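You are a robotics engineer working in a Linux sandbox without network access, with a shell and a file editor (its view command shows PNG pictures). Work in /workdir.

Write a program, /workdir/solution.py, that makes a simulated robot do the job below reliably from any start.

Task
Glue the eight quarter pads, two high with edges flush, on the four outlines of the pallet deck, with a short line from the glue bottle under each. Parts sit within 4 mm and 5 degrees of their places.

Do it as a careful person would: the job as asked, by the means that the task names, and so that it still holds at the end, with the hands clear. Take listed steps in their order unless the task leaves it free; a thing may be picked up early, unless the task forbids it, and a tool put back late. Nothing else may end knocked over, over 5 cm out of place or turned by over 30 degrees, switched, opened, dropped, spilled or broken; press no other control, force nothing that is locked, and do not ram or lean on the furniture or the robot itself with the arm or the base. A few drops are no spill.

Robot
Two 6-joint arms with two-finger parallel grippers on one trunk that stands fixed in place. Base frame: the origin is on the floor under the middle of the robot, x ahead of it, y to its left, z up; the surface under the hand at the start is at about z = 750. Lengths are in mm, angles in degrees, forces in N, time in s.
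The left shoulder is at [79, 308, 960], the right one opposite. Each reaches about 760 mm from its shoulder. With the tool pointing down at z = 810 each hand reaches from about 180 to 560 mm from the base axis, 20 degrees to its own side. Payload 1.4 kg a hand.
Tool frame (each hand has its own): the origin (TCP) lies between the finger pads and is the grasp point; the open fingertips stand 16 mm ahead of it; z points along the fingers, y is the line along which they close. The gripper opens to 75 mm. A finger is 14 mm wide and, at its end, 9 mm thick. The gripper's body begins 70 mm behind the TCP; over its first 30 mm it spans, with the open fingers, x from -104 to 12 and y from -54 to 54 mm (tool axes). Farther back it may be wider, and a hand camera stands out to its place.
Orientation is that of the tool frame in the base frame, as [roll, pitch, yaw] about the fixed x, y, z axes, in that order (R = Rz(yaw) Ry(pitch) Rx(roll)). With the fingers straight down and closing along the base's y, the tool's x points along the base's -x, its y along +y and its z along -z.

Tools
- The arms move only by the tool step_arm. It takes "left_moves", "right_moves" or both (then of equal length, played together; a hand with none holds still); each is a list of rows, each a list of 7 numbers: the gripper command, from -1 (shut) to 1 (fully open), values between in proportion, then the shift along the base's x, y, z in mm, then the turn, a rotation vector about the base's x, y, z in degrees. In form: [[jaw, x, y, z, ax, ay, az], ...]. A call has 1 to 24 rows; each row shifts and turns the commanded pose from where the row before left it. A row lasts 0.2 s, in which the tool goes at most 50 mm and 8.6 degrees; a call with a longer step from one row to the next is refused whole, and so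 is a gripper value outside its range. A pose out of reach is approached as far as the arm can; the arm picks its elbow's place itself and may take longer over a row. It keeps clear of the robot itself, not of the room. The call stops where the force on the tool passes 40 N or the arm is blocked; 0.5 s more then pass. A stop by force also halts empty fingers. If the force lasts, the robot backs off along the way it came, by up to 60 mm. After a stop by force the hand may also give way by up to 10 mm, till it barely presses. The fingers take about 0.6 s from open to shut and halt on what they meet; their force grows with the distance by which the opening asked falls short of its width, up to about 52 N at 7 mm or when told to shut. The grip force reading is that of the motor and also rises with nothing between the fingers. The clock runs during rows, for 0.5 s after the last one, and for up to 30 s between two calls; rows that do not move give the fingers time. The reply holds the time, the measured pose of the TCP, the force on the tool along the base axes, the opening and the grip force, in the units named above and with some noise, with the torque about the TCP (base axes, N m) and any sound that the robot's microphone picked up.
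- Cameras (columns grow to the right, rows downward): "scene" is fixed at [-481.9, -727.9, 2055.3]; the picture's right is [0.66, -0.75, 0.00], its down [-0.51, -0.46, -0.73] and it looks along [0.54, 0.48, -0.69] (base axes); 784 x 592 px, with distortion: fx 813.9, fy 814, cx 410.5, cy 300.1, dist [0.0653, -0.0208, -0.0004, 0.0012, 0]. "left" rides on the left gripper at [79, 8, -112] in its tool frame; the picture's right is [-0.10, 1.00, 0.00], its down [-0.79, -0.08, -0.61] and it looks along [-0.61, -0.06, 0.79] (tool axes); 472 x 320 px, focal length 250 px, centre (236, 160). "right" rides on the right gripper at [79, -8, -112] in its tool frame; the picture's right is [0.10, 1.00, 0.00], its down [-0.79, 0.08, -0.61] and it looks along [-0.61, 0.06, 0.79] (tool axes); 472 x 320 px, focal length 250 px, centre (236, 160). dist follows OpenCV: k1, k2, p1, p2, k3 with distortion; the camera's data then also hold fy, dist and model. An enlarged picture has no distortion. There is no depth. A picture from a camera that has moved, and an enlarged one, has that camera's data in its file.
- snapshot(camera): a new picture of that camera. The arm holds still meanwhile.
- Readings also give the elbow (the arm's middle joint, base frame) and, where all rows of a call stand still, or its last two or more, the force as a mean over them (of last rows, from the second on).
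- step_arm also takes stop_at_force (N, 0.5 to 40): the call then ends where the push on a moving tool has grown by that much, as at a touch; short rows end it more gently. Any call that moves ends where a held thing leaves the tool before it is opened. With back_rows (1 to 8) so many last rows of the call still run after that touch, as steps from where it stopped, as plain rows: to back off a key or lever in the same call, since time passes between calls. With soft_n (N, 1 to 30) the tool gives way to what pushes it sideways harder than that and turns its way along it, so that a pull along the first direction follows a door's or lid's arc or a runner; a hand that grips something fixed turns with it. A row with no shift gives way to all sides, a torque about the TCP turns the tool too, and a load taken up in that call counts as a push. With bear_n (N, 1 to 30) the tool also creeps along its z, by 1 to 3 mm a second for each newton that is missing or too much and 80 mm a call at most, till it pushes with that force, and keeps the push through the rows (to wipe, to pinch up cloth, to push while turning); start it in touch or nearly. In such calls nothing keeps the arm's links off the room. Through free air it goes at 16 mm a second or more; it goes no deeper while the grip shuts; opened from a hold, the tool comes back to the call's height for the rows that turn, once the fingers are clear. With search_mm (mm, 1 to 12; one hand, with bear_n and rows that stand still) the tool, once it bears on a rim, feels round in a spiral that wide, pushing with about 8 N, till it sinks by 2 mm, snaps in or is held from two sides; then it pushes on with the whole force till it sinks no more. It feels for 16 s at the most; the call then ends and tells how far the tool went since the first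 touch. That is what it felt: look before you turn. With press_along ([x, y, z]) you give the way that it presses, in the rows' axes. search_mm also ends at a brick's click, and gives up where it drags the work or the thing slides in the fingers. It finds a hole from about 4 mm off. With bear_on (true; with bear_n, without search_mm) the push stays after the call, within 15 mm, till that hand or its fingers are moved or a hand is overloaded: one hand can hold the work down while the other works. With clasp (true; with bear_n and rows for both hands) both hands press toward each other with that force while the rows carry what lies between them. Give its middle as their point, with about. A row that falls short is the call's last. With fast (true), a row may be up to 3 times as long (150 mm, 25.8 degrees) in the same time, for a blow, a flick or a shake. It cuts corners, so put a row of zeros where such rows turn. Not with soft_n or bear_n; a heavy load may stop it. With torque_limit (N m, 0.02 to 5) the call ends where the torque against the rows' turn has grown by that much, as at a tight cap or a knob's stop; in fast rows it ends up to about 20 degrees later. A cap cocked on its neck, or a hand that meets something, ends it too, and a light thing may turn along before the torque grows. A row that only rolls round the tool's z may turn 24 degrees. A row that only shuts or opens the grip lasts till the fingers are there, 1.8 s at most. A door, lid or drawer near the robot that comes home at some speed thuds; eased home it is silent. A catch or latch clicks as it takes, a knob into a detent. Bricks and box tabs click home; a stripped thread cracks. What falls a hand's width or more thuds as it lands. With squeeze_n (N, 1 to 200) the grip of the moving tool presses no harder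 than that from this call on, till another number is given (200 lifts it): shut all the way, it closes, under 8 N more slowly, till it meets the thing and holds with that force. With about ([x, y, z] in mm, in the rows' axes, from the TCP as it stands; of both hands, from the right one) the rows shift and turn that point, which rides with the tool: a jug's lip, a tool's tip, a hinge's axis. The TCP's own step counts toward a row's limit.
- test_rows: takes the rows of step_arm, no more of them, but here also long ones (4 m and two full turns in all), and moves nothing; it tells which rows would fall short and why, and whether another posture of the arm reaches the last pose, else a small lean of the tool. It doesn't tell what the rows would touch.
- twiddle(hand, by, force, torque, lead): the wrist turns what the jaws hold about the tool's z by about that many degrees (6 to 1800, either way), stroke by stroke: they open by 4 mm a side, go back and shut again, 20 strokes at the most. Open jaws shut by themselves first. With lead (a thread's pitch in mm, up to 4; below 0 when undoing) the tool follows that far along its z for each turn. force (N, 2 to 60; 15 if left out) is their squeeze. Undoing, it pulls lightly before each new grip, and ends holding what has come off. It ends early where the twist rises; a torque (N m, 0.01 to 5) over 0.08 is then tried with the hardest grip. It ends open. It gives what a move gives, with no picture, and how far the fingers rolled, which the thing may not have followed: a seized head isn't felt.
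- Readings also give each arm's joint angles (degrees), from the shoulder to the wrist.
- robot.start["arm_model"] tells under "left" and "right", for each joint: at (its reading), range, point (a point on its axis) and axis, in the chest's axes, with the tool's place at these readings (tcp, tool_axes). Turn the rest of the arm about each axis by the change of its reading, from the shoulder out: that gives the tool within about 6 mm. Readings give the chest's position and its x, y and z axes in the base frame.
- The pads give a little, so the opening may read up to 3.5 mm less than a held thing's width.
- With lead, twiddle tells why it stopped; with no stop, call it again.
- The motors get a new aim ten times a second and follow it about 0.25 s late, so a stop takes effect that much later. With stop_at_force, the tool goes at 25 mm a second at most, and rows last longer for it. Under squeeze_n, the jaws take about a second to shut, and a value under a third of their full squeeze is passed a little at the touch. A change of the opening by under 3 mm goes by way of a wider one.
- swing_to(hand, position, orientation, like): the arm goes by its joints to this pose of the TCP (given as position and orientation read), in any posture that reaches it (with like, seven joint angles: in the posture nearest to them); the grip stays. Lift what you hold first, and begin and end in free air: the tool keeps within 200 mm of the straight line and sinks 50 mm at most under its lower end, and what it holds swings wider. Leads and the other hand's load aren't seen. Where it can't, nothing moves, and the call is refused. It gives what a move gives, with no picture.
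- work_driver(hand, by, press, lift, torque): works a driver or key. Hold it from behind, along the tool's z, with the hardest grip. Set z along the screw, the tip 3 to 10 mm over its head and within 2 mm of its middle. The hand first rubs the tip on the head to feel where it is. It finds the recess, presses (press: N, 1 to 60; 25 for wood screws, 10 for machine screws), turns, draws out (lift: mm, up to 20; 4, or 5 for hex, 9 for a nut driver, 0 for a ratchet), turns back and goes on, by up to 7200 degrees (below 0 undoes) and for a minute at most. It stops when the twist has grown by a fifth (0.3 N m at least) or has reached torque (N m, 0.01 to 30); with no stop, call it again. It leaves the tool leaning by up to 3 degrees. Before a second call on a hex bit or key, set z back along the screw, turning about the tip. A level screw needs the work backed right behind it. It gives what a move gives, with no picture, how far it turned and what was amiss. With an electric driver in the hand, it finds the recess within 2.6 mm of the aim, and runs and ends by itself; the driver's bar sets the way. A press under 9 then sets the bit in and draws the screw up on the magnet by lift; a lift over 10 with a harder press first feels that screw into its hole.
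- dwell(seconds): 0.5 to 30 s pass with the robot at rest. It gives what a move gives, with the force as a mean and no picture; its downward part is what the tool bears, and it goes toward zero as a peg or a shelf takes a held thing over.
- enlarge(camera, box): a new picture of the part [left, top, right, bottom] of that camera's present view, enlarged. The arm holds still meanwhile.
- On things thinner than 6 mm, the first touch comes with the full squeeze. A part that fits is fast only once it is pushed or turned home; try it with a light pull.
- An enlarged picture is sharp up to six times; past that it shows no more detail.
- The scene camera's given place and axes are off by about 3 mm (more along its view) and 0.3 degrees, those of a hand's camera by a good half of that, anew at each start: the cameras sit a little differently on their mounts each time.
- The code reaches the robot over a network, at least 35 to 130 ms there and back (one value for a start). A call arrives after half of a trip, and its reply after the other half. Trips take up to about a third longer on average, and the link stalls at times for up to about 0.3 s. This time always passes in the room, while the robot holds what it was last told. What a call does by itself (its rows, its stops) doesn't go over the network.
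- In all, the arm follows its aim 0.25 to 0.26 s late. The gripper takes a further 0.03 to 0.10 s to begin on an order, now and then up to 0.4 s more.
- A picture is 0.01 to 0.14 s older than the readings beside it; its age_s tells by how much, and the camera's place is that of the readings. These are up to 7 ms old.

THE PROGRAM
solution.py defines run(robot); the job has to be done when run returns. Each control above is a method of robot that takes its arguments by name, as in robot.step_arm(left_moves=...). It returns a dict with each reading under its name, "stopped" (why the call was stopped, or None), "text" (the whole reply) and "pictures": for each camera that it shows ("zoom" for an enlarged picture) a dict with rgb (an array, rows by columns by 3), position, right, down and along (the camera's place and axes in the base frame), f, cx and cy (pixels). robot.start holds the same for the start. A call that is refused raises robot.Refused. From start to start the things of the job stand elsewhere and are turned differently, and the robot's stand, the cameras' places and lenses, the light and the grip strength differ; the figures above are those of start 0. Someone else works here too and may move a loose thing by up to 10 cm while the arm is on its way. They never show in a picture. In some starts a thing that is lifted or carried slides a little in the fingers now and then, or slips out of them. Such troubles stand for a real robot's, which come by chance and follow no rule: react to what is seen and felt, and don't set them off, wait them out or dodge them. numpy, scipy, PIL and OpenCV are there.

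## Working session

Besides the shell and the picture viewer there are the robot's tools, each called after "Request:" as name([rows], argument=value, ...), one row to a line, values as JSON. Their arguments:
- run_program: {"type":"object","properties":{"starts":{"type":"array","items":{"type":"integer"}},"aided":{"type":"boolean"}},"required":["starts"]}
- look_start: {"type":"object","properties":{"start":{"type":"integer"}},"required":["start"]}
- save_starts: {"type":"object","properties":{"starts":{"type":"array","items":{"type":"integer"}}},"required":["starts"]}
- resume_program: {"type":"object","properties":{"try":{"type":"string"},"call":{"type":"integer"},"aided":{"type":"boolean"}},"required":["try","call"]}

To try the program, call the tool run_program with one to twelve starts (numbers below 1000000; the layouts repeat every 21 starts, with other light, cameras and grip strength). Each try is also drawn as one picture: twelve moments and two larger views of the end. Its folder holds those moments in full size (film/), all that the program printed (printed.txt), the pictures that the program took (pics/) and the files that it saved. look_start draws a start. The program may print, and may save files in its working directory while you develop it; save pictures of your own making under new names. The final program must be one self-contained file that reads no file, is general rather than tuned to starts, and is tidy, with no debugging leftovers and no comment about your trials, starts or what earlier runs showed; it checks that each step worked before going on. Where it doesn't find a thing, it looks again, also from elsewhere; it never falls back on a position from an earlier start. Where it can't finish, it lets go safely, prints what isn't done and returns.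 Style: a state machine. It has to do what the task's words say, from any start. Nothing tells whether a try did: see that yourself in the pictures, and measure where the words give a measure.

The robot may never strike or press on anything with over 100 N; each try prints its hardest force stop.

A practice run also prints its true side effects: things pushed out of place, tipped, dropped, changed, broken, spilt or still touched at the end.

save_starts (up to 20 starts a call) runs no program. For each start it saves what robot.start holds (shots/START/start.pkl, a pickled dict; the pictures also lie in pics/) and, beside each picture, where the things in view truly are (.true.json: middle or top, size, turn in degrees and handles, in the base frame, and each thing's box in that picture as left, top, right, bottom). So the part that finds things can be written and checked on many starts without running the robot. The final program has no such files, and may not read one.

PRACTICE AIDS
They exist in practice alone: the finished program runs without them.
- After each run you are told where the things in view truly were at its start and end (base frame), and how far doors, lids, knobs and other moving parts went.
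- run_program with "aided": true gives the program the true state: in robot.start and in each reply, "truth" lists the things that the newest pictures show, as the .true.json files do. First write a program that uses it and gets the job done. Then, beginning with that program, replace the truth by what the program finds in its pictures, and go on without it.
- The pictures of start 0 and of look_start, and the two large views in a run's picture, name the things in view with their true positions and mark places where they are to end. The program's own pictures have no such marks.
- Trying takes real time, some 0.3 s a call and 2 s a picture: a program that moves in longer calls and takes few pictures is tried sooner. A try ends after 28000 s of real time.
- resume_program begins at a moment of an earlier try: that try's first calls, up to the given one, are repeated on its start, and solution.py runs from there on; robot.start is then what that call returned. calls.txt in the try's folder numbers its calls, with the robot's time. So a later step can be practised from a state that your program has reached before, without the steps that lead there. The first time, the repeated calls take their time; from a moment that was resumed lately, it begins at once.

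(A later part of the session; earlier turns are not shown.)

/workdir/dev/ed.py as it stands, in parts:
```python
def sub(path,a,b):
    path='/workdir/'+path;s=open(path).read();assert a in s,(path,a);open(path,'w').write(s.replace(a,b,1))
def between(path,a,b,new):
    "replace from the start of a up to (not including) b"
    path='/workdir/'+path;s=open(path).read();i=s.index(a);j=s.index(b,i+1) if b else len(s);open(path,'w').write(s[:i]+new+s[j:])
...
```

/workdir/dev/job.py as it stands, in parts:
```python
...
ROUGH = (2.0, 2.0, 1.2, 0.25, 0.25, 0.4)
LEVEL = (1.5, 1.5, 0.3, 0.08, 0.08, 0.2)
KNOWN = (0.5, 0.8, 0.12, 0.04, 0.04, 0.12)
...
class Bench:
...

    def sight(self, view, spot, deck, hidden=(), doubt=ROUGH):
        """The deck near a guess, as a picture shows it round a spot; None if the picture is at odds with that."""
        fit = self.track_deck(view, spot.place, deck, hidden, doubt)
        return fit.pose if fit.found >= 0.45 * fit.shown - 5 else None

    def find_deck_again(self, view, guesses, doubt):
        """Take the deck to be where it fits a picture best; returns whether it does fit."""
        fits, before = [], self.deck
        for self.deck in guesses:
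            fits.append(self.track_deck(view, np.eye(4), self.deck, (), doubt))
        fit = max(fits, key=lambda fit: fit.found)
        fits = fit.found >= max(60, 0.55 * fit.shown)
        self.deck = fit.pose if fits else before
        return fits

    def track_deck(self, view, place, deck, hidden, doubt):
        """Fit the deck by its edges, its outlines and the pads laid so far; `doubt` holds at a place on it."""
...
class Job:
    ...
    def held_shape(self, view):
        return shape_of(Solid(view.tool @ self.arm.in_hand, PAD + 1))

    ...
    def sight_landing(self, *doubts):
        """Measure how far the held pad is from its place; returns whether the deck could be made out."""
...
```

```bash
cd /workdir; sed -n 1,280p src/50_job.py
```

```text
# --------------------------------------------------------------------------------------- the job

WET = 210.0          # seconds for which a line of glue is trusted to be wet
GRABS = 4.0          # seconds on the glue after which a pad can't be lifted off again
SETTING = 6.0        # seconds for which a laid pad is held still
GLUE_PRESS, GLUE_SPEED = 6.0, 2.2
LOW_HOVER, LAST_HOVER = 9.0, 3.5
LOOKOUTS = ((-290, -30), (-290, 190), (-70, 210), (290, 200), (290, -30))    # in the deck's frame
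MOST_STEPS, MOST_TROUBLES, MOST_SURVEYS, MOST_TOUCHES, MOST_HAULS = 300, 25, 3, 6, 4
LEVEL_PART = np.array([1, 1, 0, 0, 0, 1])     # of a twist


@dataclass
class Landing:
    """A pad on its way down to its place."""
    goal: np.ndarray     # in the deck's frame
    deck: np.ndarray     # as last seen from over the place
    bias: np.ndarray     # what is added to the goal, for the way the pad drifts as it comes down
    error: np.ndarray = None
    touches: int = 0
    down: bool = False   # whether it may rest on the glue


class Job:
    """The state machine. Each state is a method that returns the next state, or None at the end."""

    def __init__(self, robot):
        self.arms = [Arm(robot, "left"), Arm(robot, "right")]
        self.arm = self.arms[0]      # the one at work
        self.bench = None
        self.calibrated = False
        self.sightings = []
        self.postures = {}           # while calibrating: the joint angles each arm has looked from
        self.task = None             # the Move, Pull or Gluing under way
        self.gluing = None           # the last Gluing
        self.landing = None
        self.lookouts_used = []
        self.surveys = self.hauls = 0
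        self.state = self.find_deck

    def run(self):
        troubles = 0
        for _ in range(MOST_STEPS):
            try:
                self.state = self.state()
            except Trouble as trouble:
                print(f"{self.state.__name__}: {trouble}")
                self.arm.mishaps.append(self.arm.pose)
                troubles += 1
                self.state = self.recover if troubles < MOST_TROUBLES else None
            if self.state is None:
                break
        self.withdraw()

    # -- helpers

    @property
    def now(self):
        return max(arm.reply["time_s"] for arm in self.arms)

    def park(self, arm):
        if norm(arm.pose[:3, 3] - arm.rest[:3, 3]) > 40:
            arm.travel(arm.rest, self.bench.airways())

    def use(self, arm):
        """Put an arm to work, with the other one out of its way."""
        for other in self.arms:
            if other is not arm:
                self.park(other)
        self.arm = arm
        return arm

    def look_at(self, target, arms=None, spans=(270, 330, 400, 480), tilts=LOOK_TILTS, afresh=False):
        """A picture of a place by the handiest arm; `afresh`, from where none was taken yet."""
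        choices = []
        for arm in arms or [arm for arm in self.bench.arms if not arm.holding]:
            poses, joints, cost = self.bench.viewpoints(arm, target, spans, tilts)
            cost = cost + 0.06 * norm(joints - arm.q, axis=1) + 8 * (arm is not self.arm)
            for used in self.lookouts_used if afresh else ():
                cost += 40 * np.exp(-norm(step_between(poses, used[None]) * [1, 1, 1, 2, 2, 2], axis=1) / 90)
            choices += [(c, arm, pose) for c, pose in zip(cost, poses)]
        if not choices:
            raise Trouble("no place to look from")
        _, arm, pose = min(choices, key=lambda choice: choice[0])
        self.lookouts_used.append(pose)
        self.use(arm).travel(pose, self.bench.airways())
        return arm.look()

    def add_sighting(self, view, guesses):
        """Calibrate with one more picture of the bare deck; returns whether the picture shows it."""
        for guess in guesses:
            fit = fit_deck(view, guess)
            if fit:
                deck = self.bench.deck if self.sightings else levelled(fit.pose, DECK_TOP)
                seen = inv(view.camera) @ fit.pose
                self.sightings.append(Sighting(self.arm, view.reading, self.arm.rising, seen, inv(fit.information)))
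                self.bench.deck = calibrate(self.arms, self.sightings, deck)
                return True
        return False

    def gauge_bottle(self):
        """Measure how the bottle sits in the fingers; returns whether that is still a good hold."""
        arm = self.arm
        view = arm.look_at_hold()
        fit = fit_held_bottle(view, view.tool @ arm.in_hand)
        if fit:
            arm.in_hand = inv(view.tool) @ fit.pose
        slid = step_between(self.gluing.grip, inv(arm.in_hand))
        return bool(fit) and norm(slid[:3]) < 14 and norm(slid[3:]) < 8

    def held_shape(self, view):
        return shape_of(Solid(view.tool @ self.arm.in_hand, PAD + 1))

    def aim(self):
        """The tool's pose that lays the held pad on its place."""
        return self.arm.tool_for(self.landing.deck @ self.landing.goal @ twist(self.landing.bias))

    def sight_landing(self, *doubts):
        """Measure how far the held pad is from its place; returns whether the deck could be made out."""
        arm, landing = self.arm, self.landing
        view = arm.look_at_hold()
        pad = follow_slide(view, view.tool @ arm.in_hand)
        arm.in_hand = inv(view.tool) @ pad
        sights = (self.bench.sight(view, self.task.spot, landing.deck, [self.held_shape(view)], doubt) for doubt in doubts)
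        deck = next((deck for deck in sights if deck is not None), None)
        if deck is not None:
            landing.deck = deck
        landing.error = untwist(inv(landing.deck @ landing.goal) @ pad)
        return deck is not None

    def is_wet(self, spot):
        return self.now - spot.glued_at < WET

    # -- states: getting to know the bench

    def find_deck(self):
        """Look round, and take a second look at whatever might be the deck."""
        self.sightings, self.postures = [], {}
        for bearing in (15.0, 50.0, -20.0, -55.0):
            guesses = [turn(Z, bearing) @ flat(440.0, 0.0, DECK_TOP, -90.0)]
            for _ in range(2):
                if guesses:
                    self.bench = Bench(guesses[0], self.arms)
                    view = self.look_at(guesses[0], spans=(360, 400, 450), afresh=True)
                    guesses = deck_candidates(view)
                    if self.add_sighting(view, guesses):
                        self.bench = Bench(self.bench.deck, [arm for arm in self.arms if apart(arm.motors.stand, self.bench.deck) < 670])
                        return self.calibrate
        print("The pallet deck is nowhere to be seen.")
        return None

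    def calibrate(self):
        bench = self.bench
        for arm in sorted(bench.arms, key=lambda arm: arm is not self.arm):
            poses, joints, _ = bench.viewpoints(arm, bench.deck, (310, 350, 400))
            tried = self.postures.setdefault(arm, [arm.q])
            while len(poses) and sum(s.arm is arm for s in self.sightings) < 7 and len(tried) < 12:
                best = np.min([norm((joints - q) * [1, 1, 1, 1, 1, 0.5], axis=1) for q in tried], 0).argmax()
                tried.append(joints[best])
                self.use(arm).travel(poses[best], self.bench.airways())
                view = arm.look()
                self.add_sighting(view, [bench.deck, *deck_candidates(view)[:1]])
        arms = [arm for arm in bench.arms if sum(s.arm is arm for s in self.sightings) >= 3]
        if not arms:
            self.sightings = []
            raise Trouble("the deck was seen too seldom")
        self.bench, self.calibrated = Bench(bench.deck, arms), True
        return self.survey

    def survey(self):
        bench = self.bench
        self.surveys += 1
        targets = [bench.frame @ shift(x, y, 2 * PAD[Z]) for x, y in LOOKOUTS]
        if bench.bottle is None:
            targets.insert(0, bench.frame @ shift(0.0, 130.0, 100.0))
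        while targets and not self.all_found():
            view = self.look_at(targets.pop(0), spans=(330, 400, 480), afresh=self.surveys > 1)
            if bench.bottle is None:
                fit = find_bottle(view, bench.frame)
                bench.bottle = fit and shift(*fit.pose[:2, 3], HOLDER_FLOOR)
            bench.note(view)
            targets.sort(key=lambda target: apart(target, self.arm.pose))
        for pad in [pad for pad in bench.loose if pad not in bench.sure_pads()]:
            bench.note(self.look_at(raised(pad.pose, PAD[Z]), afresh=True))
        bench.loose = bench.sure_pads()
        return self.plan

    def all_found(self):
        return self.bench.bottle is not None and len(self.bench.sure_pads()) >= len(self.bench.openings())

    # -- states: choosing what to do

    def plan(self):
        bench = self.bench
        wet = sorted(filter(self.is_wet, bench.spots), key=lambda spot: spot.glued_at)
        self.task = bench.next_task(wet) if bench.openings() else None
        if self.all_found():
            self.surveys = 0
        elif self.surveys < MOST_SURVEYS and not (isinstance(self.task, Move) and self.task.spot):
            return self.survey
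        if isinstance(self.task, Haul) and self.hauls == MOST_HAULS:
            return None
        if bench.bearer and not self.task:
            self.use(bench.bearer)
            return self.return_bottle
        return {Move: self.pick, Pull: self.pull, Gluing: self.take_bottle, Haul: self.haul_deck}.get(type(self.task))

    # -- states: the pads

    def pull(self):
        bench, pad = self.bench, self.task.pad
        planned = pad.pose
        bench.note(self.look_at(raised(pad.pose, PAD[Z]), [self.task.arm]))
        if pad not in bench.loose or apart(pad.pose, planned) > 12:
            return self.plan
        arm, before = self.use(self.task.arm), nearer_end(pad.pose, planned)
        start = before @ inv(planned) @ self.task.start
        pad.tried += (start,)
        arm.jaw = 0.0
        arm.travel(raised(start, 30.0), self.bench.airways())
        arm.settle(raised(start, 30.0), 2.0)
        fit = fit_pad(arm.look(), before, (8, 8, 4, 0.3, 0.3, 5), (20, 12, 8, 5, 3, 2.5), least=28)
        if fit and apart(fit.pose, before) < 20:
            start = shift(*(fit.pose @ inv(before) @ start - start)[:3, 3]) @ start
            arm.line(raised(start, 26.0), speed=8.0)
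            arm.settle(raised(start, 26.0), 2.0)
        end = self.task.end @ inv(self.task.start) @ start
        press = dict(push=(0, 0, -self.task.force), at=(0, 0, FINGERTIP))
        arm.line(start, speed=8.0, **press)
        arm.line(end, speed=6.0, **press)
        arm.line(raised(arm.pose, 40.0))
        arm.jaw = OPEN
        pad.pose, pad.seen_from = shift(*self.task.way * self.task.length) @ before, np.inf
        bench.note(self.look_at(raised(pad.pose, PAD[Z]), [arm]))
        if apart(pad.pose, before) > 4:
            pad.tried = ()
        return self.plan

    def pick(self):
        bench, move = self.bench, self.task
        arm, pad, start = self.use(move.arm), move.pad, move.start
        arm.jaw = (LAYING if move.spot else FETCHING).opening
        arm.travel(raised(start @ move.grip, PICK_HOVER), self.bench.airways())
        view = arm.look()
        fit = fit_pad(view, start, reaches=(20, 12, 8, 5, 3, 2.5))
        bench.note(view)
        if not fit:
            pad.hits, pad.seen_from, pad.tried = 0, np.inf, (*pad.tried, start @ move.grip)
            return self.plan
        if apart(fit.pose, start) > 15:
            return self.plan
        if pad not in bench.loose:
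            bench.loose.append(pad)
        pad.pose = start = levelled(fit.pose, fit.pose[Z, 3])
        goal = start @ move.grip
        pad.tried += (goal,)
        if not np.isfinite(arm.effort(goal[None], arm.jaw - 4, bench.solids(but=pad))[0]):
            return self.plan
        arm.approach(goal)
        if pad_has_gone(arm.look(), start):
            arm.line(raised(goal, PICK_HOVER))
            return self.plan
        arm.descend(goal)
        arm.take_hold("pad", start, 2.5 if move.spot else 15.0)
        bench.loose.remove(pad)
        arm.line(raised(goal, PICK_HOVER))
        return self.gauge_pad if move.spot else self.set_down

    def gauge_pad(self):
        """Measure how the pad sits in the fingers; its edges show best over the bare bench."""
        arm = self.arm
        hover = raised(arm.taken_from @ self.task.grip, PICK_HOVER)
        if apart(arm.pose, hover) > 20:
            arm.travel(hover, self.bench.airways())
        view = arm.look_at_hold()
        fit = fit_held_pad(view, view.tool @ arm.in_hand)
        if not fit:
            raise Trouble("can't make out the pad in the fingers")
```

```bash
cd /workdir; sed -n 281,530p src/50_job.py; cat dev/x_run.py; cat dev/build.sh
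```

```text
        arm.in_hand = inv(view.tool) @ fit.pose
        return self.bring_pad

    def set_down(self):
        arm, bench, goal = self.arm, self.bench, self.task.goal
        arm.travel(raised(arm.tool_for(goal), PICK_HOVER), self.bench.airways())
        view = arm.look_at_hold()
        bench.note(view, [self.held_shape(view)])
        if distance(apply(goal, rim(PAD, 20.0)[0]), bench.solids()).min() < 6:
            raise Trouble("the place for the pad is taken")
        arm.line(raised(arm.tool_for(goal), LOW_HOVER))
        arm.line(raised(arm.tool_for(goal), -1.0), speed=5.0, push=(0, 0, -1))
        pad = Loose(levelled(arm.pose @ arm.in_hand, goal[Z, 3]), 400.0, 2)
        arm.let_go(OPEN)
        bench.loose.append(pad)
        arm.line(raised(arm.pose, PICK_HOVER))
        bench.note(arm.look())
        return self.plan

    def bring_pad(self):
        """Carry the pad to just above its place, which on another pad is halfway to that one's edges."""
        arm, spot, goal = self.arm, self.task.spot, self.task.goal
        if spot.pads:
            goal = goal @ twist(0.5 * LEVEL_PART * untwist(inv(goal) @ nearer_end(spot.pads[-1], goal)))
        self.landing = Landing(goal, self.bench.deck, np.zeros(6))
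        arm.travel(raised(self.aim(), LAY_HOVER), self.bench.airways())
        if not self.sight_landing(LEVEL, ROUGH):
            arm.line(raised(self.aim(), LAY_HOVER + 25))
            if not self.sight_landing(LEVEL, ROUGH):
                raise Trouble("the deck isn't where it was")
        arm.line(arm.above(self.aim(), LOW_HOVER), speed=12.0)
        self.sight_landing(KNOWN, LEVEL)
        arm.line_up(self.aim(), LOW_HOVER, 1.2)
        return self.lower_pad

    def lower_pad(self):
        """Touch the pad down; if it is off its place, lift it again before the glue grabs."""
        arm, landing, spot = self.arm, self.landing, self.task.spot
        arm.line_up(self.aim(), LAST_HOVER, 0.8)
        self.sight_landing(KNOWN, LEVEL)
        arm.line_up(self.aim(), LAST_HOVER, 0.5)
        began, landing.down = self.now, True
        arm.touch_down(self.aim())
        self.sight_landing(KNOWN, LEVEL)
        misfit = max(apart(landing.goal @ twist(landing.error), place) for place in [spot.place, *spot.pads])
        good = misfit < 2.1 + 0.3 * landing.touches and abs(landing.error[5]) < 2.5
        landing.touches += 1
        if good or landing.touches == MOST_TOUCHES or self.now - began > GRABS:
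            return self.fix_pad
        arm.lift_off(LAST_HOVER + 2)
        landing.down = False
        landing.bias -= 0.3 * landing.error * LEVEL_PART
        return self.lower_pad

    def fix_pad(self):
        arm, landing = self.arm, self.landing
        arm.wait(2.0)
        arm.press(2.0)
        arm.wait(SETTING)
        self.task.spot.add(landing.goal @ twist(landing.error * LEVEL_PART))
        self.landing = None
        arm.let_go(LAYING.opening)
        arm.line(raised(arm.pose, PICK_HOVER))
        return self.check_pad

    def check_pad(self):
        """See that the pad has stayed where it was laid."""
        bench, spot = self.bench, self.task.spot
        for attempt in range(3):
            view = self.look_at(bench.deck @ spot.surface(), tilts=LOOK_TILTS[1:], afresh=True) if attempt else self.arm.look()
            deck = bench.sight(view, spot, bench.deck)
            if deck is not None and pad_lies_at(view, deck @ spot.pads[-1], bench.clear_above(view, len(spot.pads))):
                return self.plan
        if (glue_on(view, bench.deck @ spot.surface(len(spot.pads) - 1)) > 1).sum() >= 30:
            spot.pads.pop()
        raise Trouble("the pad isn't to be seen where it was laid")

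    # -- states: the deck

    def haul_deck(self):
        """Lift the deck's far edge over the jig's stops, and draw the deck out from under the shelf."""
        bench, haul = self.bench, self.task
        arm = self.use(haul.arm)
        self.hauls += 1
        arm.jaw = LAYING.opening
        arm.travel(raised(bench.deck @ haul.grip, PICK_HOVER), bench.airways())
        deck = bench.sight(arm.look(), haul.spot, bench.deck)
        if deck is None:
            return self.locate_deck
        arm.approach(deck @ haul.grip)
        arm.descend(deck @ haul.grip)
        arm.take_hold("deck", bench.deck)
        for pose in (bench.deck, haul.goal):
            arm.line(arm.tool_for(propped(pose, PROPPED + 3.0, 3.0)), speed=5.0)
            arm.settle(arm.tool_for(propped(pose, PROPPED + 3.0, 3.0)), 1.5)
        aim = goal = arm.tool_for(haul.goal)
        for _ in range(4):
            arm.line(aim, speed=3.0, push=(0, 0, -LOADS["deck"].weight))
            if apart(arm.pose, goal) < 3:
                break
            aim = shift(*np.clip(step_between(arm.pose, goal)[:2], -4, 4)) @ aim
        return self.locate_deck

    def locate_deck(self):
        """Let go of the deck and see where it lies."""
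        arm, bench = self.arm, self.bench
        if arm.holding:
            bench.deck = arm.pose @ arm.in_hand
            arm.let_go(LAYING.opening)
            arm.line(raised(arm.pose, PICK_HOVER))
        seen, home = 0, levelled(bench.frame, DECK_TOP)
        on_the_way = home @ twist(np.linspace(0, 1, 6)[:, None] * untwist(inv(home) @ self.task.goal))
        for _ in range(5):
            view = self.look_at(bench.deck, afresh=True)
            seen += bench.find_deck_again(view, *(([bench.deck], ROUGH) if seen else ([bench.deck, *on_the_way], LOST)))
            if seen == 3:
                return self.plan
        raise Trouble("the deck can't be made out")

    # -- states: the glue

    def take_bottle(self):
        bench, plan = self.bench, self.task
        self.gluing = plan
        arm, standoff = self.use(plan.arm), plan.grip @ shift(z=-BOTTLE_STANDOFF)
        arm.jaw = OPEN
        arm.travel(plan.take @ standoff, self.bench.airways())
        fit = fit_bottle(arm.look(), plan.take, reaches=(20, 12, 8, 5, 3, 2.5), share=0.6)
        if not fit:
            bench.bottle = None
            raise Trouble("the bottle isn't where it was")
        take = flat(*fit.pose[:2, 3], HOLDER_FLOOR, heading(plan.take[:3, X]))
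        bench.bottle = take
        arm.line(take @ standoff, take @ plan.grip, speed=14.0)
        arm.settle(take @ plan.grip, 2.0)
        arm.take_hold("bottle", take)
        arm.line(raised(arm.pose, BOTTLE_HOVER), speed=10.0)
        if not self.gauge_bottle():
            raise Trouble("the bottle doesn't sit right in the fingers")
        return self.draw_lines if plan.strokes else self.plan

    def draw_lines(self):
        arm, plan = self.arm, self.task

        def tool(tip, height):
            pose = raised(tip, height) @ plan.grip
            return shift(*(raised(tip, height) - pose @ arm.in_hand)[:3, 3]) @ pose

        for spot, start, end in plan.strokes:
            arm.travel(tool(start, GLUE_HOVER), self.bench.airways())
            if not self.gauge_bottle():
                break
            arm.line(tool(start, 5.0), speed=10.0)
            arm.settle(tool(start, 5.0), 1.5)
            press = dict(push=(0, 0, -GLUE_PRESS - min(spot.strokes, 2)), at=arm.in_hand[:3, 3])
            spot.strokes += 1
            spot.drawn_at = self.now
            arm.line(tool(start, -2.0), tool(end, -2.0), speed=GLUE_SPEED, **press)
            arm.line(tool(end, GLUE_HOVER), speed=10.0)
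        return self.return_bottle

    def return_bottle(self):
        arm, home = self.arm, self.bench.bottle
        arm.travel(raised(arm.tool_for(home), BOTTLE_HOVER), self.bench.airways())
        self.gauge_bottle()
        arm.settle(raised(arm.tool_for(home), BOTTLE_HOVER), 2.5)
        for offset in ((0, 0), (0, 6), (0, -6), (6, 0), (-6, 0)):
            goal = shift(*offset) @ arm.tool_for(home)
            arm.line(raised(goal, 40.0), speed=10.0)
            arm.settle(raised(goal, 40.0), 2.0)
            arm.line(goal, speed=7.0, push=(0, 0, -1.5))
            self.gauge_bottle()
            if (arm.pose @ arm.in_hand)[Z, 3] < HOLDER_FLOOR + 7:
                break
        else:
            raise Trouble("the bottle doesn't go down into its holder")
        arm.let_go(OPEN)
        arm.line(arm.pose @ shift(z=-BOTTLE_STANDOFF), speed=14.0)
        if not fit_bottle(arm.look(), home, (6, 6, 3, 3, 3, 0), (12, 8, 5, 3, 2.5), 0.6):
            self.bench.bottle = None
            raise Trouble("the bottle doesn't stand in its holder")
        return self.inspect_glue

    def inspect_glue(self):
        bench = self.bench
        unchecked = [spot for spot in bench.spots if spot.drawn_at]
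        for attempt in range(7):
            if unchecked:
                unchecked.append(unchecked.pop(0))
                view = self.look_at(bench.deck @ unchecked[0].surface(), afresh=attempt > 3)
                deck = bench.sight(view, unchecked[0], bench.deck)
                for spot in list(unchecked) if deck is not None else ():
                    mask = bench.clear_above(view, len(spot.pads))
                    if view.shows(apply(deck @ spot.surface(), rim((38, 18), 8.0)[0]), mask).all():
                        white = glue_on(view, deck @ spot.surface())
                        if (white - spot.white * (spot.strokes <= 3) > 1).sum() >= 30:
                            spot.glued_at = spot.drawn_at
                        spot.white, spot.drawn_at = white, None
                        unchecked.remove(spot)
        return self.plan

    # -- states: after trouble, and at the end

    def recover(self):
        arm = self.arm
        arm.wait(0.5)
        if arm.holding and arm.opening < 35:
            arm.holding = arm.in_hand = None
        if arm.holding == "deck":
            return self.locate_deck
        landing, self.landing = self.landing, None
        if landing and landing.down and arm.holding:
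            self.landing = landing
            return self.fix_pad
        if not arm.holding:
            arm.grip(max(arm.jaw, LAYING.opening))
        if arm.pose[Z, 3] < 950:
            arm.line(raised(arm.pose, float(np.clip(900 - arm.pose[Z, 3], 10, 60))), speed=10.0)
        if not self.calibrated:
            return self.calibrate if self.sightings else self.find_deck
        if arm.holding == "bottle":
            return self.return_bottle
        if arm.holding == "pad":
            self.task = self.bench.putting_aside(arm, inv(arm.in_hand))
            return self.set_down if self.task else None
        return self.plan

    def withdraw(self):
        """Put back whatever is still held, and take the hands away."""
        for arm in sorted(self.arms, key=lambda arm: arm is not self.arm):
            try:
                if arm.holding in ("pad", "bottle"):
                    goal = arm.tool_for(arm.taken_from)
                    self.use(arm).travel(raised(goal, BOTTLE_HOVER), self.bench.airways())
                    arm.line(goal, speed=7.0, push=(0, 0, -1))
                if arm.holding:
                    arm.let_go(OPEN)
                    arm.line(arm.pose @ shift(z=-BOTTLE_STANDOFF), speed=14.0)
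                self.park(arm)
            except Trouble as trouble:
                print(f"withdraw: {trouble}")
        self.arm.wait(15)
        left = len(self.bench.openings())
        print(f"Not done: {left} of the eight pads aren't glued on." if left else "All eight pads are glued on.")


def run(robot):
    Job(robot).run()
import sys as _sys, time as _time, io as _io
_STATES="find_deck calibrate survey plan pull pick gauge_pad set_down bring_pad lower_pad fix_pad check_pad haul_deck locate_deck take_bottle draw_lines return_bottle inspect_glue recover search right_pad".split()
_TR=[];_ST={};_OFF=[0]
def _trace(cls,name,show):
    f=getattr(cls,name)
    def g(*a,**k):
        r=f(*a,**k);show(r,*a,**k);return r
    g.__name__=name;setattr(cls,name,g)
def _say(*a): _TR.append(f'{_J.now:6.1f} #{len(_RB.log)-1} '+' '.join(str(x) for x in a))
class _P(_pickle.Pickler):
    def persistent_id(s,o):
        if o is _RB: return 'robot'
        if isinstance(o,type) and globals().get(o.__name__) is o: return o.__name__
        if isinstance(o,dict) and 'pictures' in o and 'text' in o: return None
class _U(_pickle.Unpickler):
    def persistent_load(s,n): return _RB if n=='robot' else globals()[n]
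def _dump(job):
    keep=[a.reply for a in job.arms]
    for a in job.arms: a.reply={k:v for k,v in a.reply.items() if k!='pictures'}
    st=job.state;job.state=None;b=_io.BytesIO();_P(b).dump(job);job.state=st
    for a,r in zip(job.arms,keep): a.reply=r
    return b.getvalue()
def _gn(g):
    y,r,t=Rotation.from_matrix((g@inv(pointing(0)))[:3,:3]).as_euler('ZXY',degrees=True);return f't{-t:.0f} b{-g[0,3]:.0f} r{r:.0f} y{y:.0f}'
def _wrap(name):
    f=getattr(Job,name)
    def g(s):
        t=s.task
        _ST[len(_RB.log)-1]=(name,_dump(s))
        if name!='plan': _say('==',name,s.arm.hand if not t else t.arm.hand, *( [t.start[:2,3].round(),_gn(t.grip),'->',(s.bench.spots.index(t.spot) if t.spot else t.goal[:2,3].round()),round(t.cost)] if name=='pick' else [t.pad.pose[:2,3].round(),t.force,(t.end-t.start)[:3,3].round(),t.length,round(t.cost)] if name=='pull' else []))
        n=len(t.spot.pads) if name=='fix_pad' else 0
        try: r=f(s)
        except Trouble as e: _say('!! trouble',e);raise
        if name=='survey': _say('pads',[(*p.pose[:2,3].round().astype(int).tolist(),p.hits) for p in s.bench.loose],'bottle',s.bench.bottle is not None and s.bench.bottle[:2,3])
        if name=='calibrate': _say('deck',untwist(s.bench.deck),len(s.sightings))
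        if name=='pull': _say('pulled',untwist(t.pad.pose).round(),t.pad in s.bench.loose)
        if name=='fix_pad' and len(t.spot.pads)>n: _say('laid',s.bench.spots.index(t.spot),untwist(inv(t.spot.place)@nearer_end(t.spot.pads[-1],t.spot.place)))
        return r
    g.__name__=name;setattr(Job,name,g)
for _n in [n for n in _STATES if hasattr(Job,n)]: _wrap(_n)
def _hand(r,v,g,*a):
    A=_J.arm;t=_J.task if A.holding=='pad' else _J.gluing
    _say('  hand',r and untwist(inv(v.tool)@r.pose@t.grip),round(A.opening,1),(_LF[0].found,_LF[0].shown))
def _tracef(name,show):
    f=globals()[name]
    def g(*a,**k):
        r=f(*a,**k);show(r,*a);return r
    globals()[name]=g
_tracef('fit_held_pad',_hand);_tracef('fit_held_bottle',_hand)
_trace(Arm,'take_back',lambda r,s,a,b:_say('  short',a,b,re.search(r'\((row.*?);',s.reply['text'])[1]))
def _sight(r,b,view,spot,*a,**k):
    e=''
    if r is not None and _J.arm.holding=='pad': e=untwist(inv(r@_J.task.goal)@view.tool@_J.arm.in_hand)
    _say('  sight',None if r is None else untwist(inv(b.deck@spot.place)@r@spot.place).round(1),_LF[0].found,_LF[0].shown,'err',e)
_LF=[None]
_trace(Bench,'find_deck_again',lambda r,b,*a:_say('  deck',r,untwist(inv(b.frame)@b.deck),_LF[0].found,_LF[0].shown))
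_trace(Bench,'sight',_sight)
_tk=track
def track(*a,**k):
    _LF[0]=_tk(*a,**k);return _LF[0]
_fp=fit_pad
def fit_pad(v,g,*a,**k):
    r=_fp(v,g,*a,**k)
    if a and a[0][0] in (8,2): _say('  close',r and untwist(inv(g)@r.pose),_LF[0].found,_LF[0].shown)
    return r
_go=glue_on
def glue_on(*a):
    r=_go(*a);_say('  glue',(r>1).sum(),r.sum());return r
_hs=follow_slide
def follow_slide(v,p):
    r=_hs(v,p)
    if r is not p: _say('  SLID',untwist(inv(p)@r))
    return r
_lk=Arm.look
_VS={}
def _look(s):
    v=_lk(s);_VS[len(_RB.log)-1]=dict(hand=s.hand,camera=v.camera,tool=v.tool,in_hand=_J.arm.in_hand,holding=_J.arm.holding,opening=s.opening,deck=_J.bench and _J.bench.deck,pads=_J.bench and [list(x.pads) for x in _J.bench.spots],bottle=_J.bench and _J.bench.bottle);return v
Arm.look=_look
def run(robot):
    global _J,_RB
    _RB=Logged(robot)
    if '_RESUME' in globals():
        import base64,zlib
        n,name,blob=_RESUME;_RB.log+=[('skip',{},{})]*n
        _J=_U(_io.BytesIO(zlib.decompress(base64.b64decode(blob)))).load()
        _J.state=getattr(_J,name)
        for o,d in [(_J,dict(landing=None,hauls=0,fallen=None))]+[(a,dict(adrift=True)) for a in _J.arms]:
            for k,v in d.items(): o.__dict__.setdefault(k,v)
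    else: _J=Job(_RB)
    try: (globals().get('main') or Job.run)(_J)
    finally:
        _RB.save();open('trace.txt','w').write('\n'.join(_TR)+'\n');_pickle.dump(_VS,open('views.pkl','wb'));_pickle.dump(_ST,open('states.pkl','wb'));print('cpu',round(_time.process_time()),'time',round(_J.now))
#!/bin/bash
# build.sh: job.py from the parts; build.sh X.py: solution.py = job + dev wrapper X; build.sh final: pure
cd /workdir; cat src/[0-9]*.py > dev/job.py
if [ "$1" = final ]; then cp dev/job.py solution.py
elif [ -n "$1" ]; then cat dev/job.py dev/logwrap.py dev/$1 > solution.py; fi
```

```bash
cd /workdir/dev; cat t36.py; echo ------; cat t38.py; echo -----; cat t40.py; echo ----; cat util.py; cat ed.py; ls ../runs | tail -30; nproc
```

```text
"collect the landing views"
from util import *
import os
out=[]
for d in sorted(glob.glob('../runs/031*')+glob.glob('../runs/036*')+glob.glob('../runs/037*')):
    run=os.path.basename(d);L=log(run);S=states(run);VS=views(run);keys=sorted(S)
    for n,a in enumerate(keys):
        if S[a][0]=='bring_pad':
            e=next((k for k in keys[n+1:] if S[k][0] not in ('lower_pad',)),None)
            if e is None or S[e][0]!='fix_pad': continue
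            c=next(k for k in keys if k>e);c2=next(k for k in keys if k>c)
            calls=[i for i in sorted(VS) if a<i<=e];after=[i for i in sorted(VS) if c<i<=c2]
            out.append(dict(run=run,call=a,job=S[a][1],end=S[e][1],views=[(i,L[i][2]['pictures'][VS[i]['hand']],VS[i]) for i in calls],
               gauge=(a,L[a][2]['pictures'][VS[a]['hand']],VS[a]) if a in VS else None,after=[(i,L[i][2]['pictures'][VS[i]['hand']],VS[i]) for i in after]))
pickle.dump(out,open('../tmp/landings.pkl','wb'));print(len(out))
------
from util import *
def best(b,v,spot,deck,hid,doubts,gain):
    fits=[b.track_deck(v,spot.place,deck,hid,d) for d in doubts]
    f=max(enumerate(fits),key=lambda kf:kf[1].found*(1-gain*kf[0])-2*kf[0])[1]
    return f
R=[]
for c in pickle.load(open('../tmp/landings.pkl','rb')):
    J=load_state(c['job']);E=load_state(c['end']);b=J.bench;spot=J.task.spot;res=[]
    V=[mkview(*x) for x in c['views']]
    for first,later,gain in (((LEVEL,ROUGH),(KNOWN,LEVEL,ROUGH),0.03),((ROUGH,),(KNOWN,ROUGH),0.05),((ROUGH,),(ROUGH,),0.0)):
        deck=b.deck;fs=[]
        for n,v in enumerate(V):
            hid=[shape_of(Solid(v.tool@E.arm.in_hand,PAD+1))]
            f=best(b,v,spot,deck,hid,later if n else first,gain);fs.append(f.found/max(f.shown,1))
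            if f.found>=.45*f.shown-5: deck=f.pose
        res.append(np.r_[untwist(inv(deck@E.landing.goal)@v.tool@E.arm.in_hand)[:3],fs[-1]])
    R.append((c['run'],c['call'],b.spots.index(spot),len(spot.pads),gname(J.task.grip),E.landing.error[:3],np.array(res),np.sign(E.landing.goal[0,0])))
pickle.dump(R,open('../tmp/r.pkl','wb'))
print('old z',np.percentile([r[5][2] for r in R],[1,5,25,50,75,95,99]),np.std([r[5][2] for r in R]))
for k in range(3): print(k,np.percentile([r[6][k,2] for r in R],[1,5,25,50,75,95,99]),np.std([r[6][k,2] for r in R]),np.mean([r[6][k,3] for r in R]))
for r in R:
    if norm(r[6][:2,:2]-r[5][:2],axis=1).max()>1.2: print(*r[:5],r[7],r[5].round(1),*r[6].round(1))
-----
from util import *
R=[];WIDE=(3,3,2,.5,.5,.5)
for c in pickle.load(open('../tmp/landings.pkl','rb')):
    if not c['after'] or c['run'][:3]=='036': continue
    J=load_state(c['job']);E=load_state(c['end']);b=J.bench;spot=J.task.spot
    n=len(spot.pads);spot.add(E.landing.goal@twist(E.landing.error*LEVEL_PART))
    v=mkview(*c['after'][0]);f=b.track_deck(v,spot.place,b.deck,(),WIDE);f=b.track_deck(v,spot.place,f.pose,(),WIDE)
    d=untwist(inv(b.deck@spot.place)@f.pose@spot.place);l=untwist(inv(b.deck@spot.place)@E.landing.deck@spot.place)
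    R.append((c['run'],c['call'],b.spots.index(spot),n,float(gname(J.task.grip).split('/')[0]),J.arm.hand[0],f.found,f.shown,d,l,np.sqrt(np.diag(inv(f.information))),E.landing.error[2]))
for lo,hi in ((-30,5),(5,22),(25,30),(30,40)):
    r=[x for x in R if lo<x[4]<hi];D=np.array([x[8] for x in r]);print(lo,hi,len(r),'mean',D.mean(0),'sd',D.std(0),'formal',np.median([x[10] for x in r],0))
for x in R:
    if x[4]>25: print(*x[:8],x[8].round(1),x[9][:3].round(1),round(x[11],1))
----
import pickle,time,sys,glob,numpy as np,cv2,layouts
sys.path.insert(0,'/workdir/tmp');from mont import mont
import job
from job import *
np.set_printoptions(precision=2,suppress=True,linewidth=170)
def log(run): return sum([pickle.load(open(f,'rb')) for f in sorted(glob.glob(glob.glob(f'/workdir/runs/{run}*')[0]+'/log*.pkl'))],[])
def snaps(L): return [(i,k['camera'],r['pictures'][k['camera']]) for i,(n,k,r) in enumerate(L) if n=='snapshot']
def bgr(p,t=''):
    im=np.clip(p['rgb'] if isinstance(p,dict) else p.rgb,0,255).astype(np.uint8)[...,::-1].copy();cv2.putText(im,str(t),(3,12),0,.45,(0,255,255));return im
def show(ims,cols=3,sc=1):
    m=mont(ims,cols);cv2.imwrite('/workdir/tmp/m.png',cv2.resize(m,None,fx=sc,fy=sc,interpolation=cv2.INTER_AREA))
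def dots(im,v,P,c=(0,255,0)):
    for u in v.pixels(P).reshape(-1,2): cv2.circle(im,(int(u[0]*16),int(u[1]*16)),8,c,-1,cv2.LINE_8,4)
class Fake:
    def __init__(s,L): s.start=L[0][2];s.L=L
    def snapshot(s,camera): return s.L[s.i][2]
def view_at(arm,L,i):
    arm.robot.i=i;arm.reply=[x[2] for x in L[:i] if 'time_s' in x[2]][-1];return arm.look()
def rpose(r,h):
    p=shift(*r[f'{h}_position']);p[:3,:3]=Rotation.from_euler('xyz',r[f'{h}_orientation'],degrees=True).as_matrix();return p
def joints(L,h):
    "per step_arm call of hand h: index, aims per row (joint), reading after"
    c=Chain(1 if h=='left' else -1);aim=rpose(L[0][2],h);out=[]
    for i,(n,k,r) in enumerate(L):
        if n=='step_arm' and f'{h}_moves' in k and 'text' in r:
            A=[]
            m=re.search(r'out of reach.*?row (\d+)',r['text'])
            for row in k[f'{h}_moves'][:int(m[1]) if m else 24]:
                t=twist([0,0,0,*row[4:]])@aim;t[:3,3]=aim[:3,3]+row[1:4];aim=t;A.append(aim)
            out.append((i,c.inverse(np.array(A)),c.inverse(rpose(r,h)),r))
            if r['stopped']: aim=rpose(r,h)
    return out
def views(run): return pickle.load(open(glob.glob(f'/workdir/runs/{run}*/views.pkl')[0],'rb'))
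def view_of(L,VS,i):
    d=VS[i];body=shape_of(block(np.eye(4),(-104,12),(-54,54),(-100,-70)))
    v=View(L[i][2]['pictures'][d['hand']],d['camera'],[apply(d['tool'],body),shape_of(SHELF)],[apply(d['tool'],finger(s,d['opening'])) for s in (-1,1)]);v.tool=d['tool'];v.d=d;return v
def plot(series,t='',w=600,h=120):
    im=np.full((h,w,3),255,np.uint8);lo=min(np.min(s) for s in series);hi=max(np.max(s) for s in series)+1e-6
    for s,c in zip(series,((200,0,0),(0,0,220),(0,150,0))):
        P=np.c_[np.linspace(4,w-4,len(s)),h-5-(np.array(s)-lo)/(hi-lo)*(h-10)].astype(np.int32);cv2.polylines(im,[P],False,c,1)
        for p in P: cv2.circle(im,tuple(map(int,p)),1,c,-1)
    cv2.putText(im,f'{t} {lo:.1f}..{hi:.1f}',(w//2-40,12),0,.42,(0,0,0));im[-1]=0;return im
def states(run): return pickle.load(open(glob.glob(f'/workdir/runs/{run}*/states.pkl')[0],'rb'))
def load_state(blob,robot=None):
    import io
    class U(pickle.Unpickler):
        def persistent_load(s,n): return robot if n=='robot' else getattr(job,n)
    return U(io.BytesIO(blob)).load()
def gname(g):
    y,r,t=Rotation.from_matrix((g@inv(pointing(0)))[:3,:3]).as_euler('ZXY',degrees=True);return f'{-t:z.0f}/{-g[0,3]:z.0f}'+(f'r{r:.0f}' if abs(r)>1 else '')+(f'y{y:.0f}' if abs(y)>1 else '')
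def mkview(i,pic,d): return view_of({i:(0,0,{'pictures':{d['hand']:pic}})},{i:d},i)
def sub(path,a,b):
    path='/workdir/'+path;s=open(path).read();assert a in s,(path,a);open(path,'w').write(s.replace(a,b,1))
def between(path,a,b,new):
    "replace from the start of a up to (not including) b"
    path='/workdir/'+path;s=open(path).read();i=s.index(a);j=s.index(b,i+1) if b else len(s);open(path,'w').write(s[:i]+new+s[j:])
B,V,A,P,J=['src/'+n for n in ('10_base.py','20_vision.py','30_arm.py','40_plan.py','50_job.py')]
031_start56
031_start57
031_start58
031_start59
031_start60
031_start61
031_start62
031_start63
032_start51
033_start1
034_start1
035_start1
036_start49
036_start70
036_start72
037_start64
037_start65
037_start66
037_start67
037_start68
037_start69
037_start71
037_start73
037_start74
037_start75
037_start76
037_start77
038_start71
039_start63
040_start60
2
```

```bash
cd /workdir/dev; cat > /tmp/e.py <<'E'
from ed import *
between(P,'    def sight(self, view','    def find_deck_again','''    def sight(self, view, spot, deck, hidden=(), doubts=(ROUGH,)):
        """The deck near a guess, as a picture shows it round a spot; None if the picture is at odds with that.
        Of the doubts, a wider one has to fit clearly better."""
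        fits = [self.track_deck(view, spot.place, deck, hidden, doubt) for doubt in doubts]
        fit = fits[np.argmax([fit.found * (1 - 0.03 * k) - 2 * k for k, fit in enumerate(fits)])]
        return fit.pose if fit.found >= 0.45 * fit.shown - 5 else None

''')
sub(J,'''        sights = (self.bench.sight(view, self.task.spot, landing.deck, [self.held_shape(view)], doubt) for doubt in doubts)
        deck = next((deck for deck in sights if deck is not None), None)
''','''        deck = self.bench.sight(view, self.task.spot, landing.deck, [self.held_shape(view)], doubts)
''')
for _ in range(3): sub(J,'self.sight_landing(KNOWN, LEVEL)','self.sight_landing(KNOWN, LEVEL, ROUGH)')
E
PYTHONPATH=. python /tmp/e.py; ./build.sh x_run.py; python lint.py job.py; cat logwrap.py; cat score.py | head -40; time python t38.py | head -40
```

```text
unused masses in weight_moments
unused model in fit_deck
unused shares in paced
unused shares in line
unused pad in lay_costs
unused solids in lay_costs
unused solids in pick_efforts
unused busy in pick_efforts
unused layers in next_task
unused promised in next_task
unused spot in preparation
unused globals {'run'}
unknown attrs {'USUAL', 'place', 'pads'}
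unused attrs {'__init__'}


import pickle as _pickle
np.set_printoptions(precision=2, suppress=True, linewidth=170)
class Logged:
    def __init__(s, robot):
        s.rb = robot; s.start = robot.start; s.Refused = robot.Refused; s.log = [('start', {}, robot.start)]
    def __getattr__(s, name):
        def call(**k):
            try: r = getattr(s.rb, name)(**k)
            except s.rb.Refused as e:
                s.log.append((name, k, {'refused': str(e)})); raise
            s.log.append((name, k, r)); return r
        return call
    def save(s):
        for k in range(0,len(s.log),200): _pickle.dump(s.log[k:k+200], open('log.pkl' if not k else f'log{k:04d}.pkl', 'wb'))
"score.py: paste 'truly, at the end' lines on stdin -> worst errors of the pads against the deck"
import sys,re,numpy as np
for line in sys.stdin:
    if 'middle' not in line: continue
    T=[(m[0].strip(),np.array(eval(m[1])),float(m[2])) for m in re.findall(r'([a-z\- ]+) middle (\[.*?\]), turned (-?[\d.]+)',line)]
    pads=[t for t in T if t[0].endswith('quarter pad')];deck=[t for t in T if t[0].endswith('deck')][0]
    P=np.array([p[1] for p in pads])-deck[1];best=None
    for a in deck[2]+np.linspace(-.5,.5,5):
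        c,s=np.cos(np.radians(a)),np.sin(np.radians(a));L=P[:,:2]@np.array([[c,-s],[s,c]]);e=np.hypot(*(np.abs(L)-[88,61.5]).T)
        if best is None or (e**2).sum()<(best**2).sum(): best=e
    print(line[:4],len(pads),best.round(1),'yaw',max(abs((p[2]-deck[2]+90)%180-90) for p in pads))
old z [-1.39 -0.74 -0.3   0.12  0.56  1.54  2.47] 0.7356228700017975
0 [-2.1  -1.45 -0.43 -0.07  0.38  1.51  2.36] 0.8210552478219321 0.9323826192288763
1 [-2.15 -1.49 -0.54 -0.1   0.32  1.55  2.29] 0.9086169717821494 0.9354541476660899
2 [-2.82 -1.49 -0.59 -0.07  0.34  1.61  2.3 ] 0.9847376595035233 0.9392304303034736
031_start60 417 1 1 28/0 -1.0 [ 1.3 -0.1  0.8] [ 2.3  1.7 -1.5  0.8] [ 3.3  1.5 -1.6  0.9] [ 1.3  0.4 -1.1  0.9]
031_start61 419 1 1 35/0 -1.0 [0.  0.9 1.6] [-1.6  1.2  0.9  0.9] [-1.8  1.4  1.1  0.9] [-1.1  1.1  1.   0.9]
031_start63 142 1 0 28/24 1.0 [0.3 1.  1.3] [-0.3  1.9  2.   1. ] [-0.8  2.   2.3  1. ] [-0.6  1.9  2.5  1. ]
031_start63 493 1 1 35/0 1.0 [-0.1 -1.3  0.8] [ 4.  -3.8 -1.5  0.8] [ 4.  -3.8 -1.5  0.8] [ 4.1 -3.7 -1.5  0.7]
036_start49 360 2 0 28/-20 1.0 [-0.2  0.9  1.1] [-0.4  0.4  1.5  0.7] [1.9 0.5 1.  0.7] [2.6 0.3 1.5 0.7]
037_start71 112 0 0 35/0 1.0 [0.5 0.6 2.9] [ 2.9 -2.7  0.5  0.8] [ 2.9 -2.7  0.5  0.8] [ 2.9 -2.5  0.3  0.8]
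037_start71 185 2 0 0/0 1.0 [ 0.2 -0.1  1.4] [ 0.4  1.1 -0.3  0.6] [ 0.4  1.1 -0.3  0.6] [ 0.3  1.1 -0.8  0.6]
037_start71 372 0 1 35/24 1.0 [ 0.1 -0.7  2.8] [ 2.1 -3.3  0.6  0.9] [ 2.2 -3.2  0.5  0.9] [ 2.2 -3.3  0.5  0.9]
037_start76 313 1 1 28/0 -1.0 [ 0.4  0.  -0.4] [ 1.3 -0.3 -0.1  0.6] [ 1.4 -0.6  0.2  0.6] [ 2.3 -1.4 -1.3  0.6]
real	7m51.862s
user	7m47.178s
sys	0m1.217s
```

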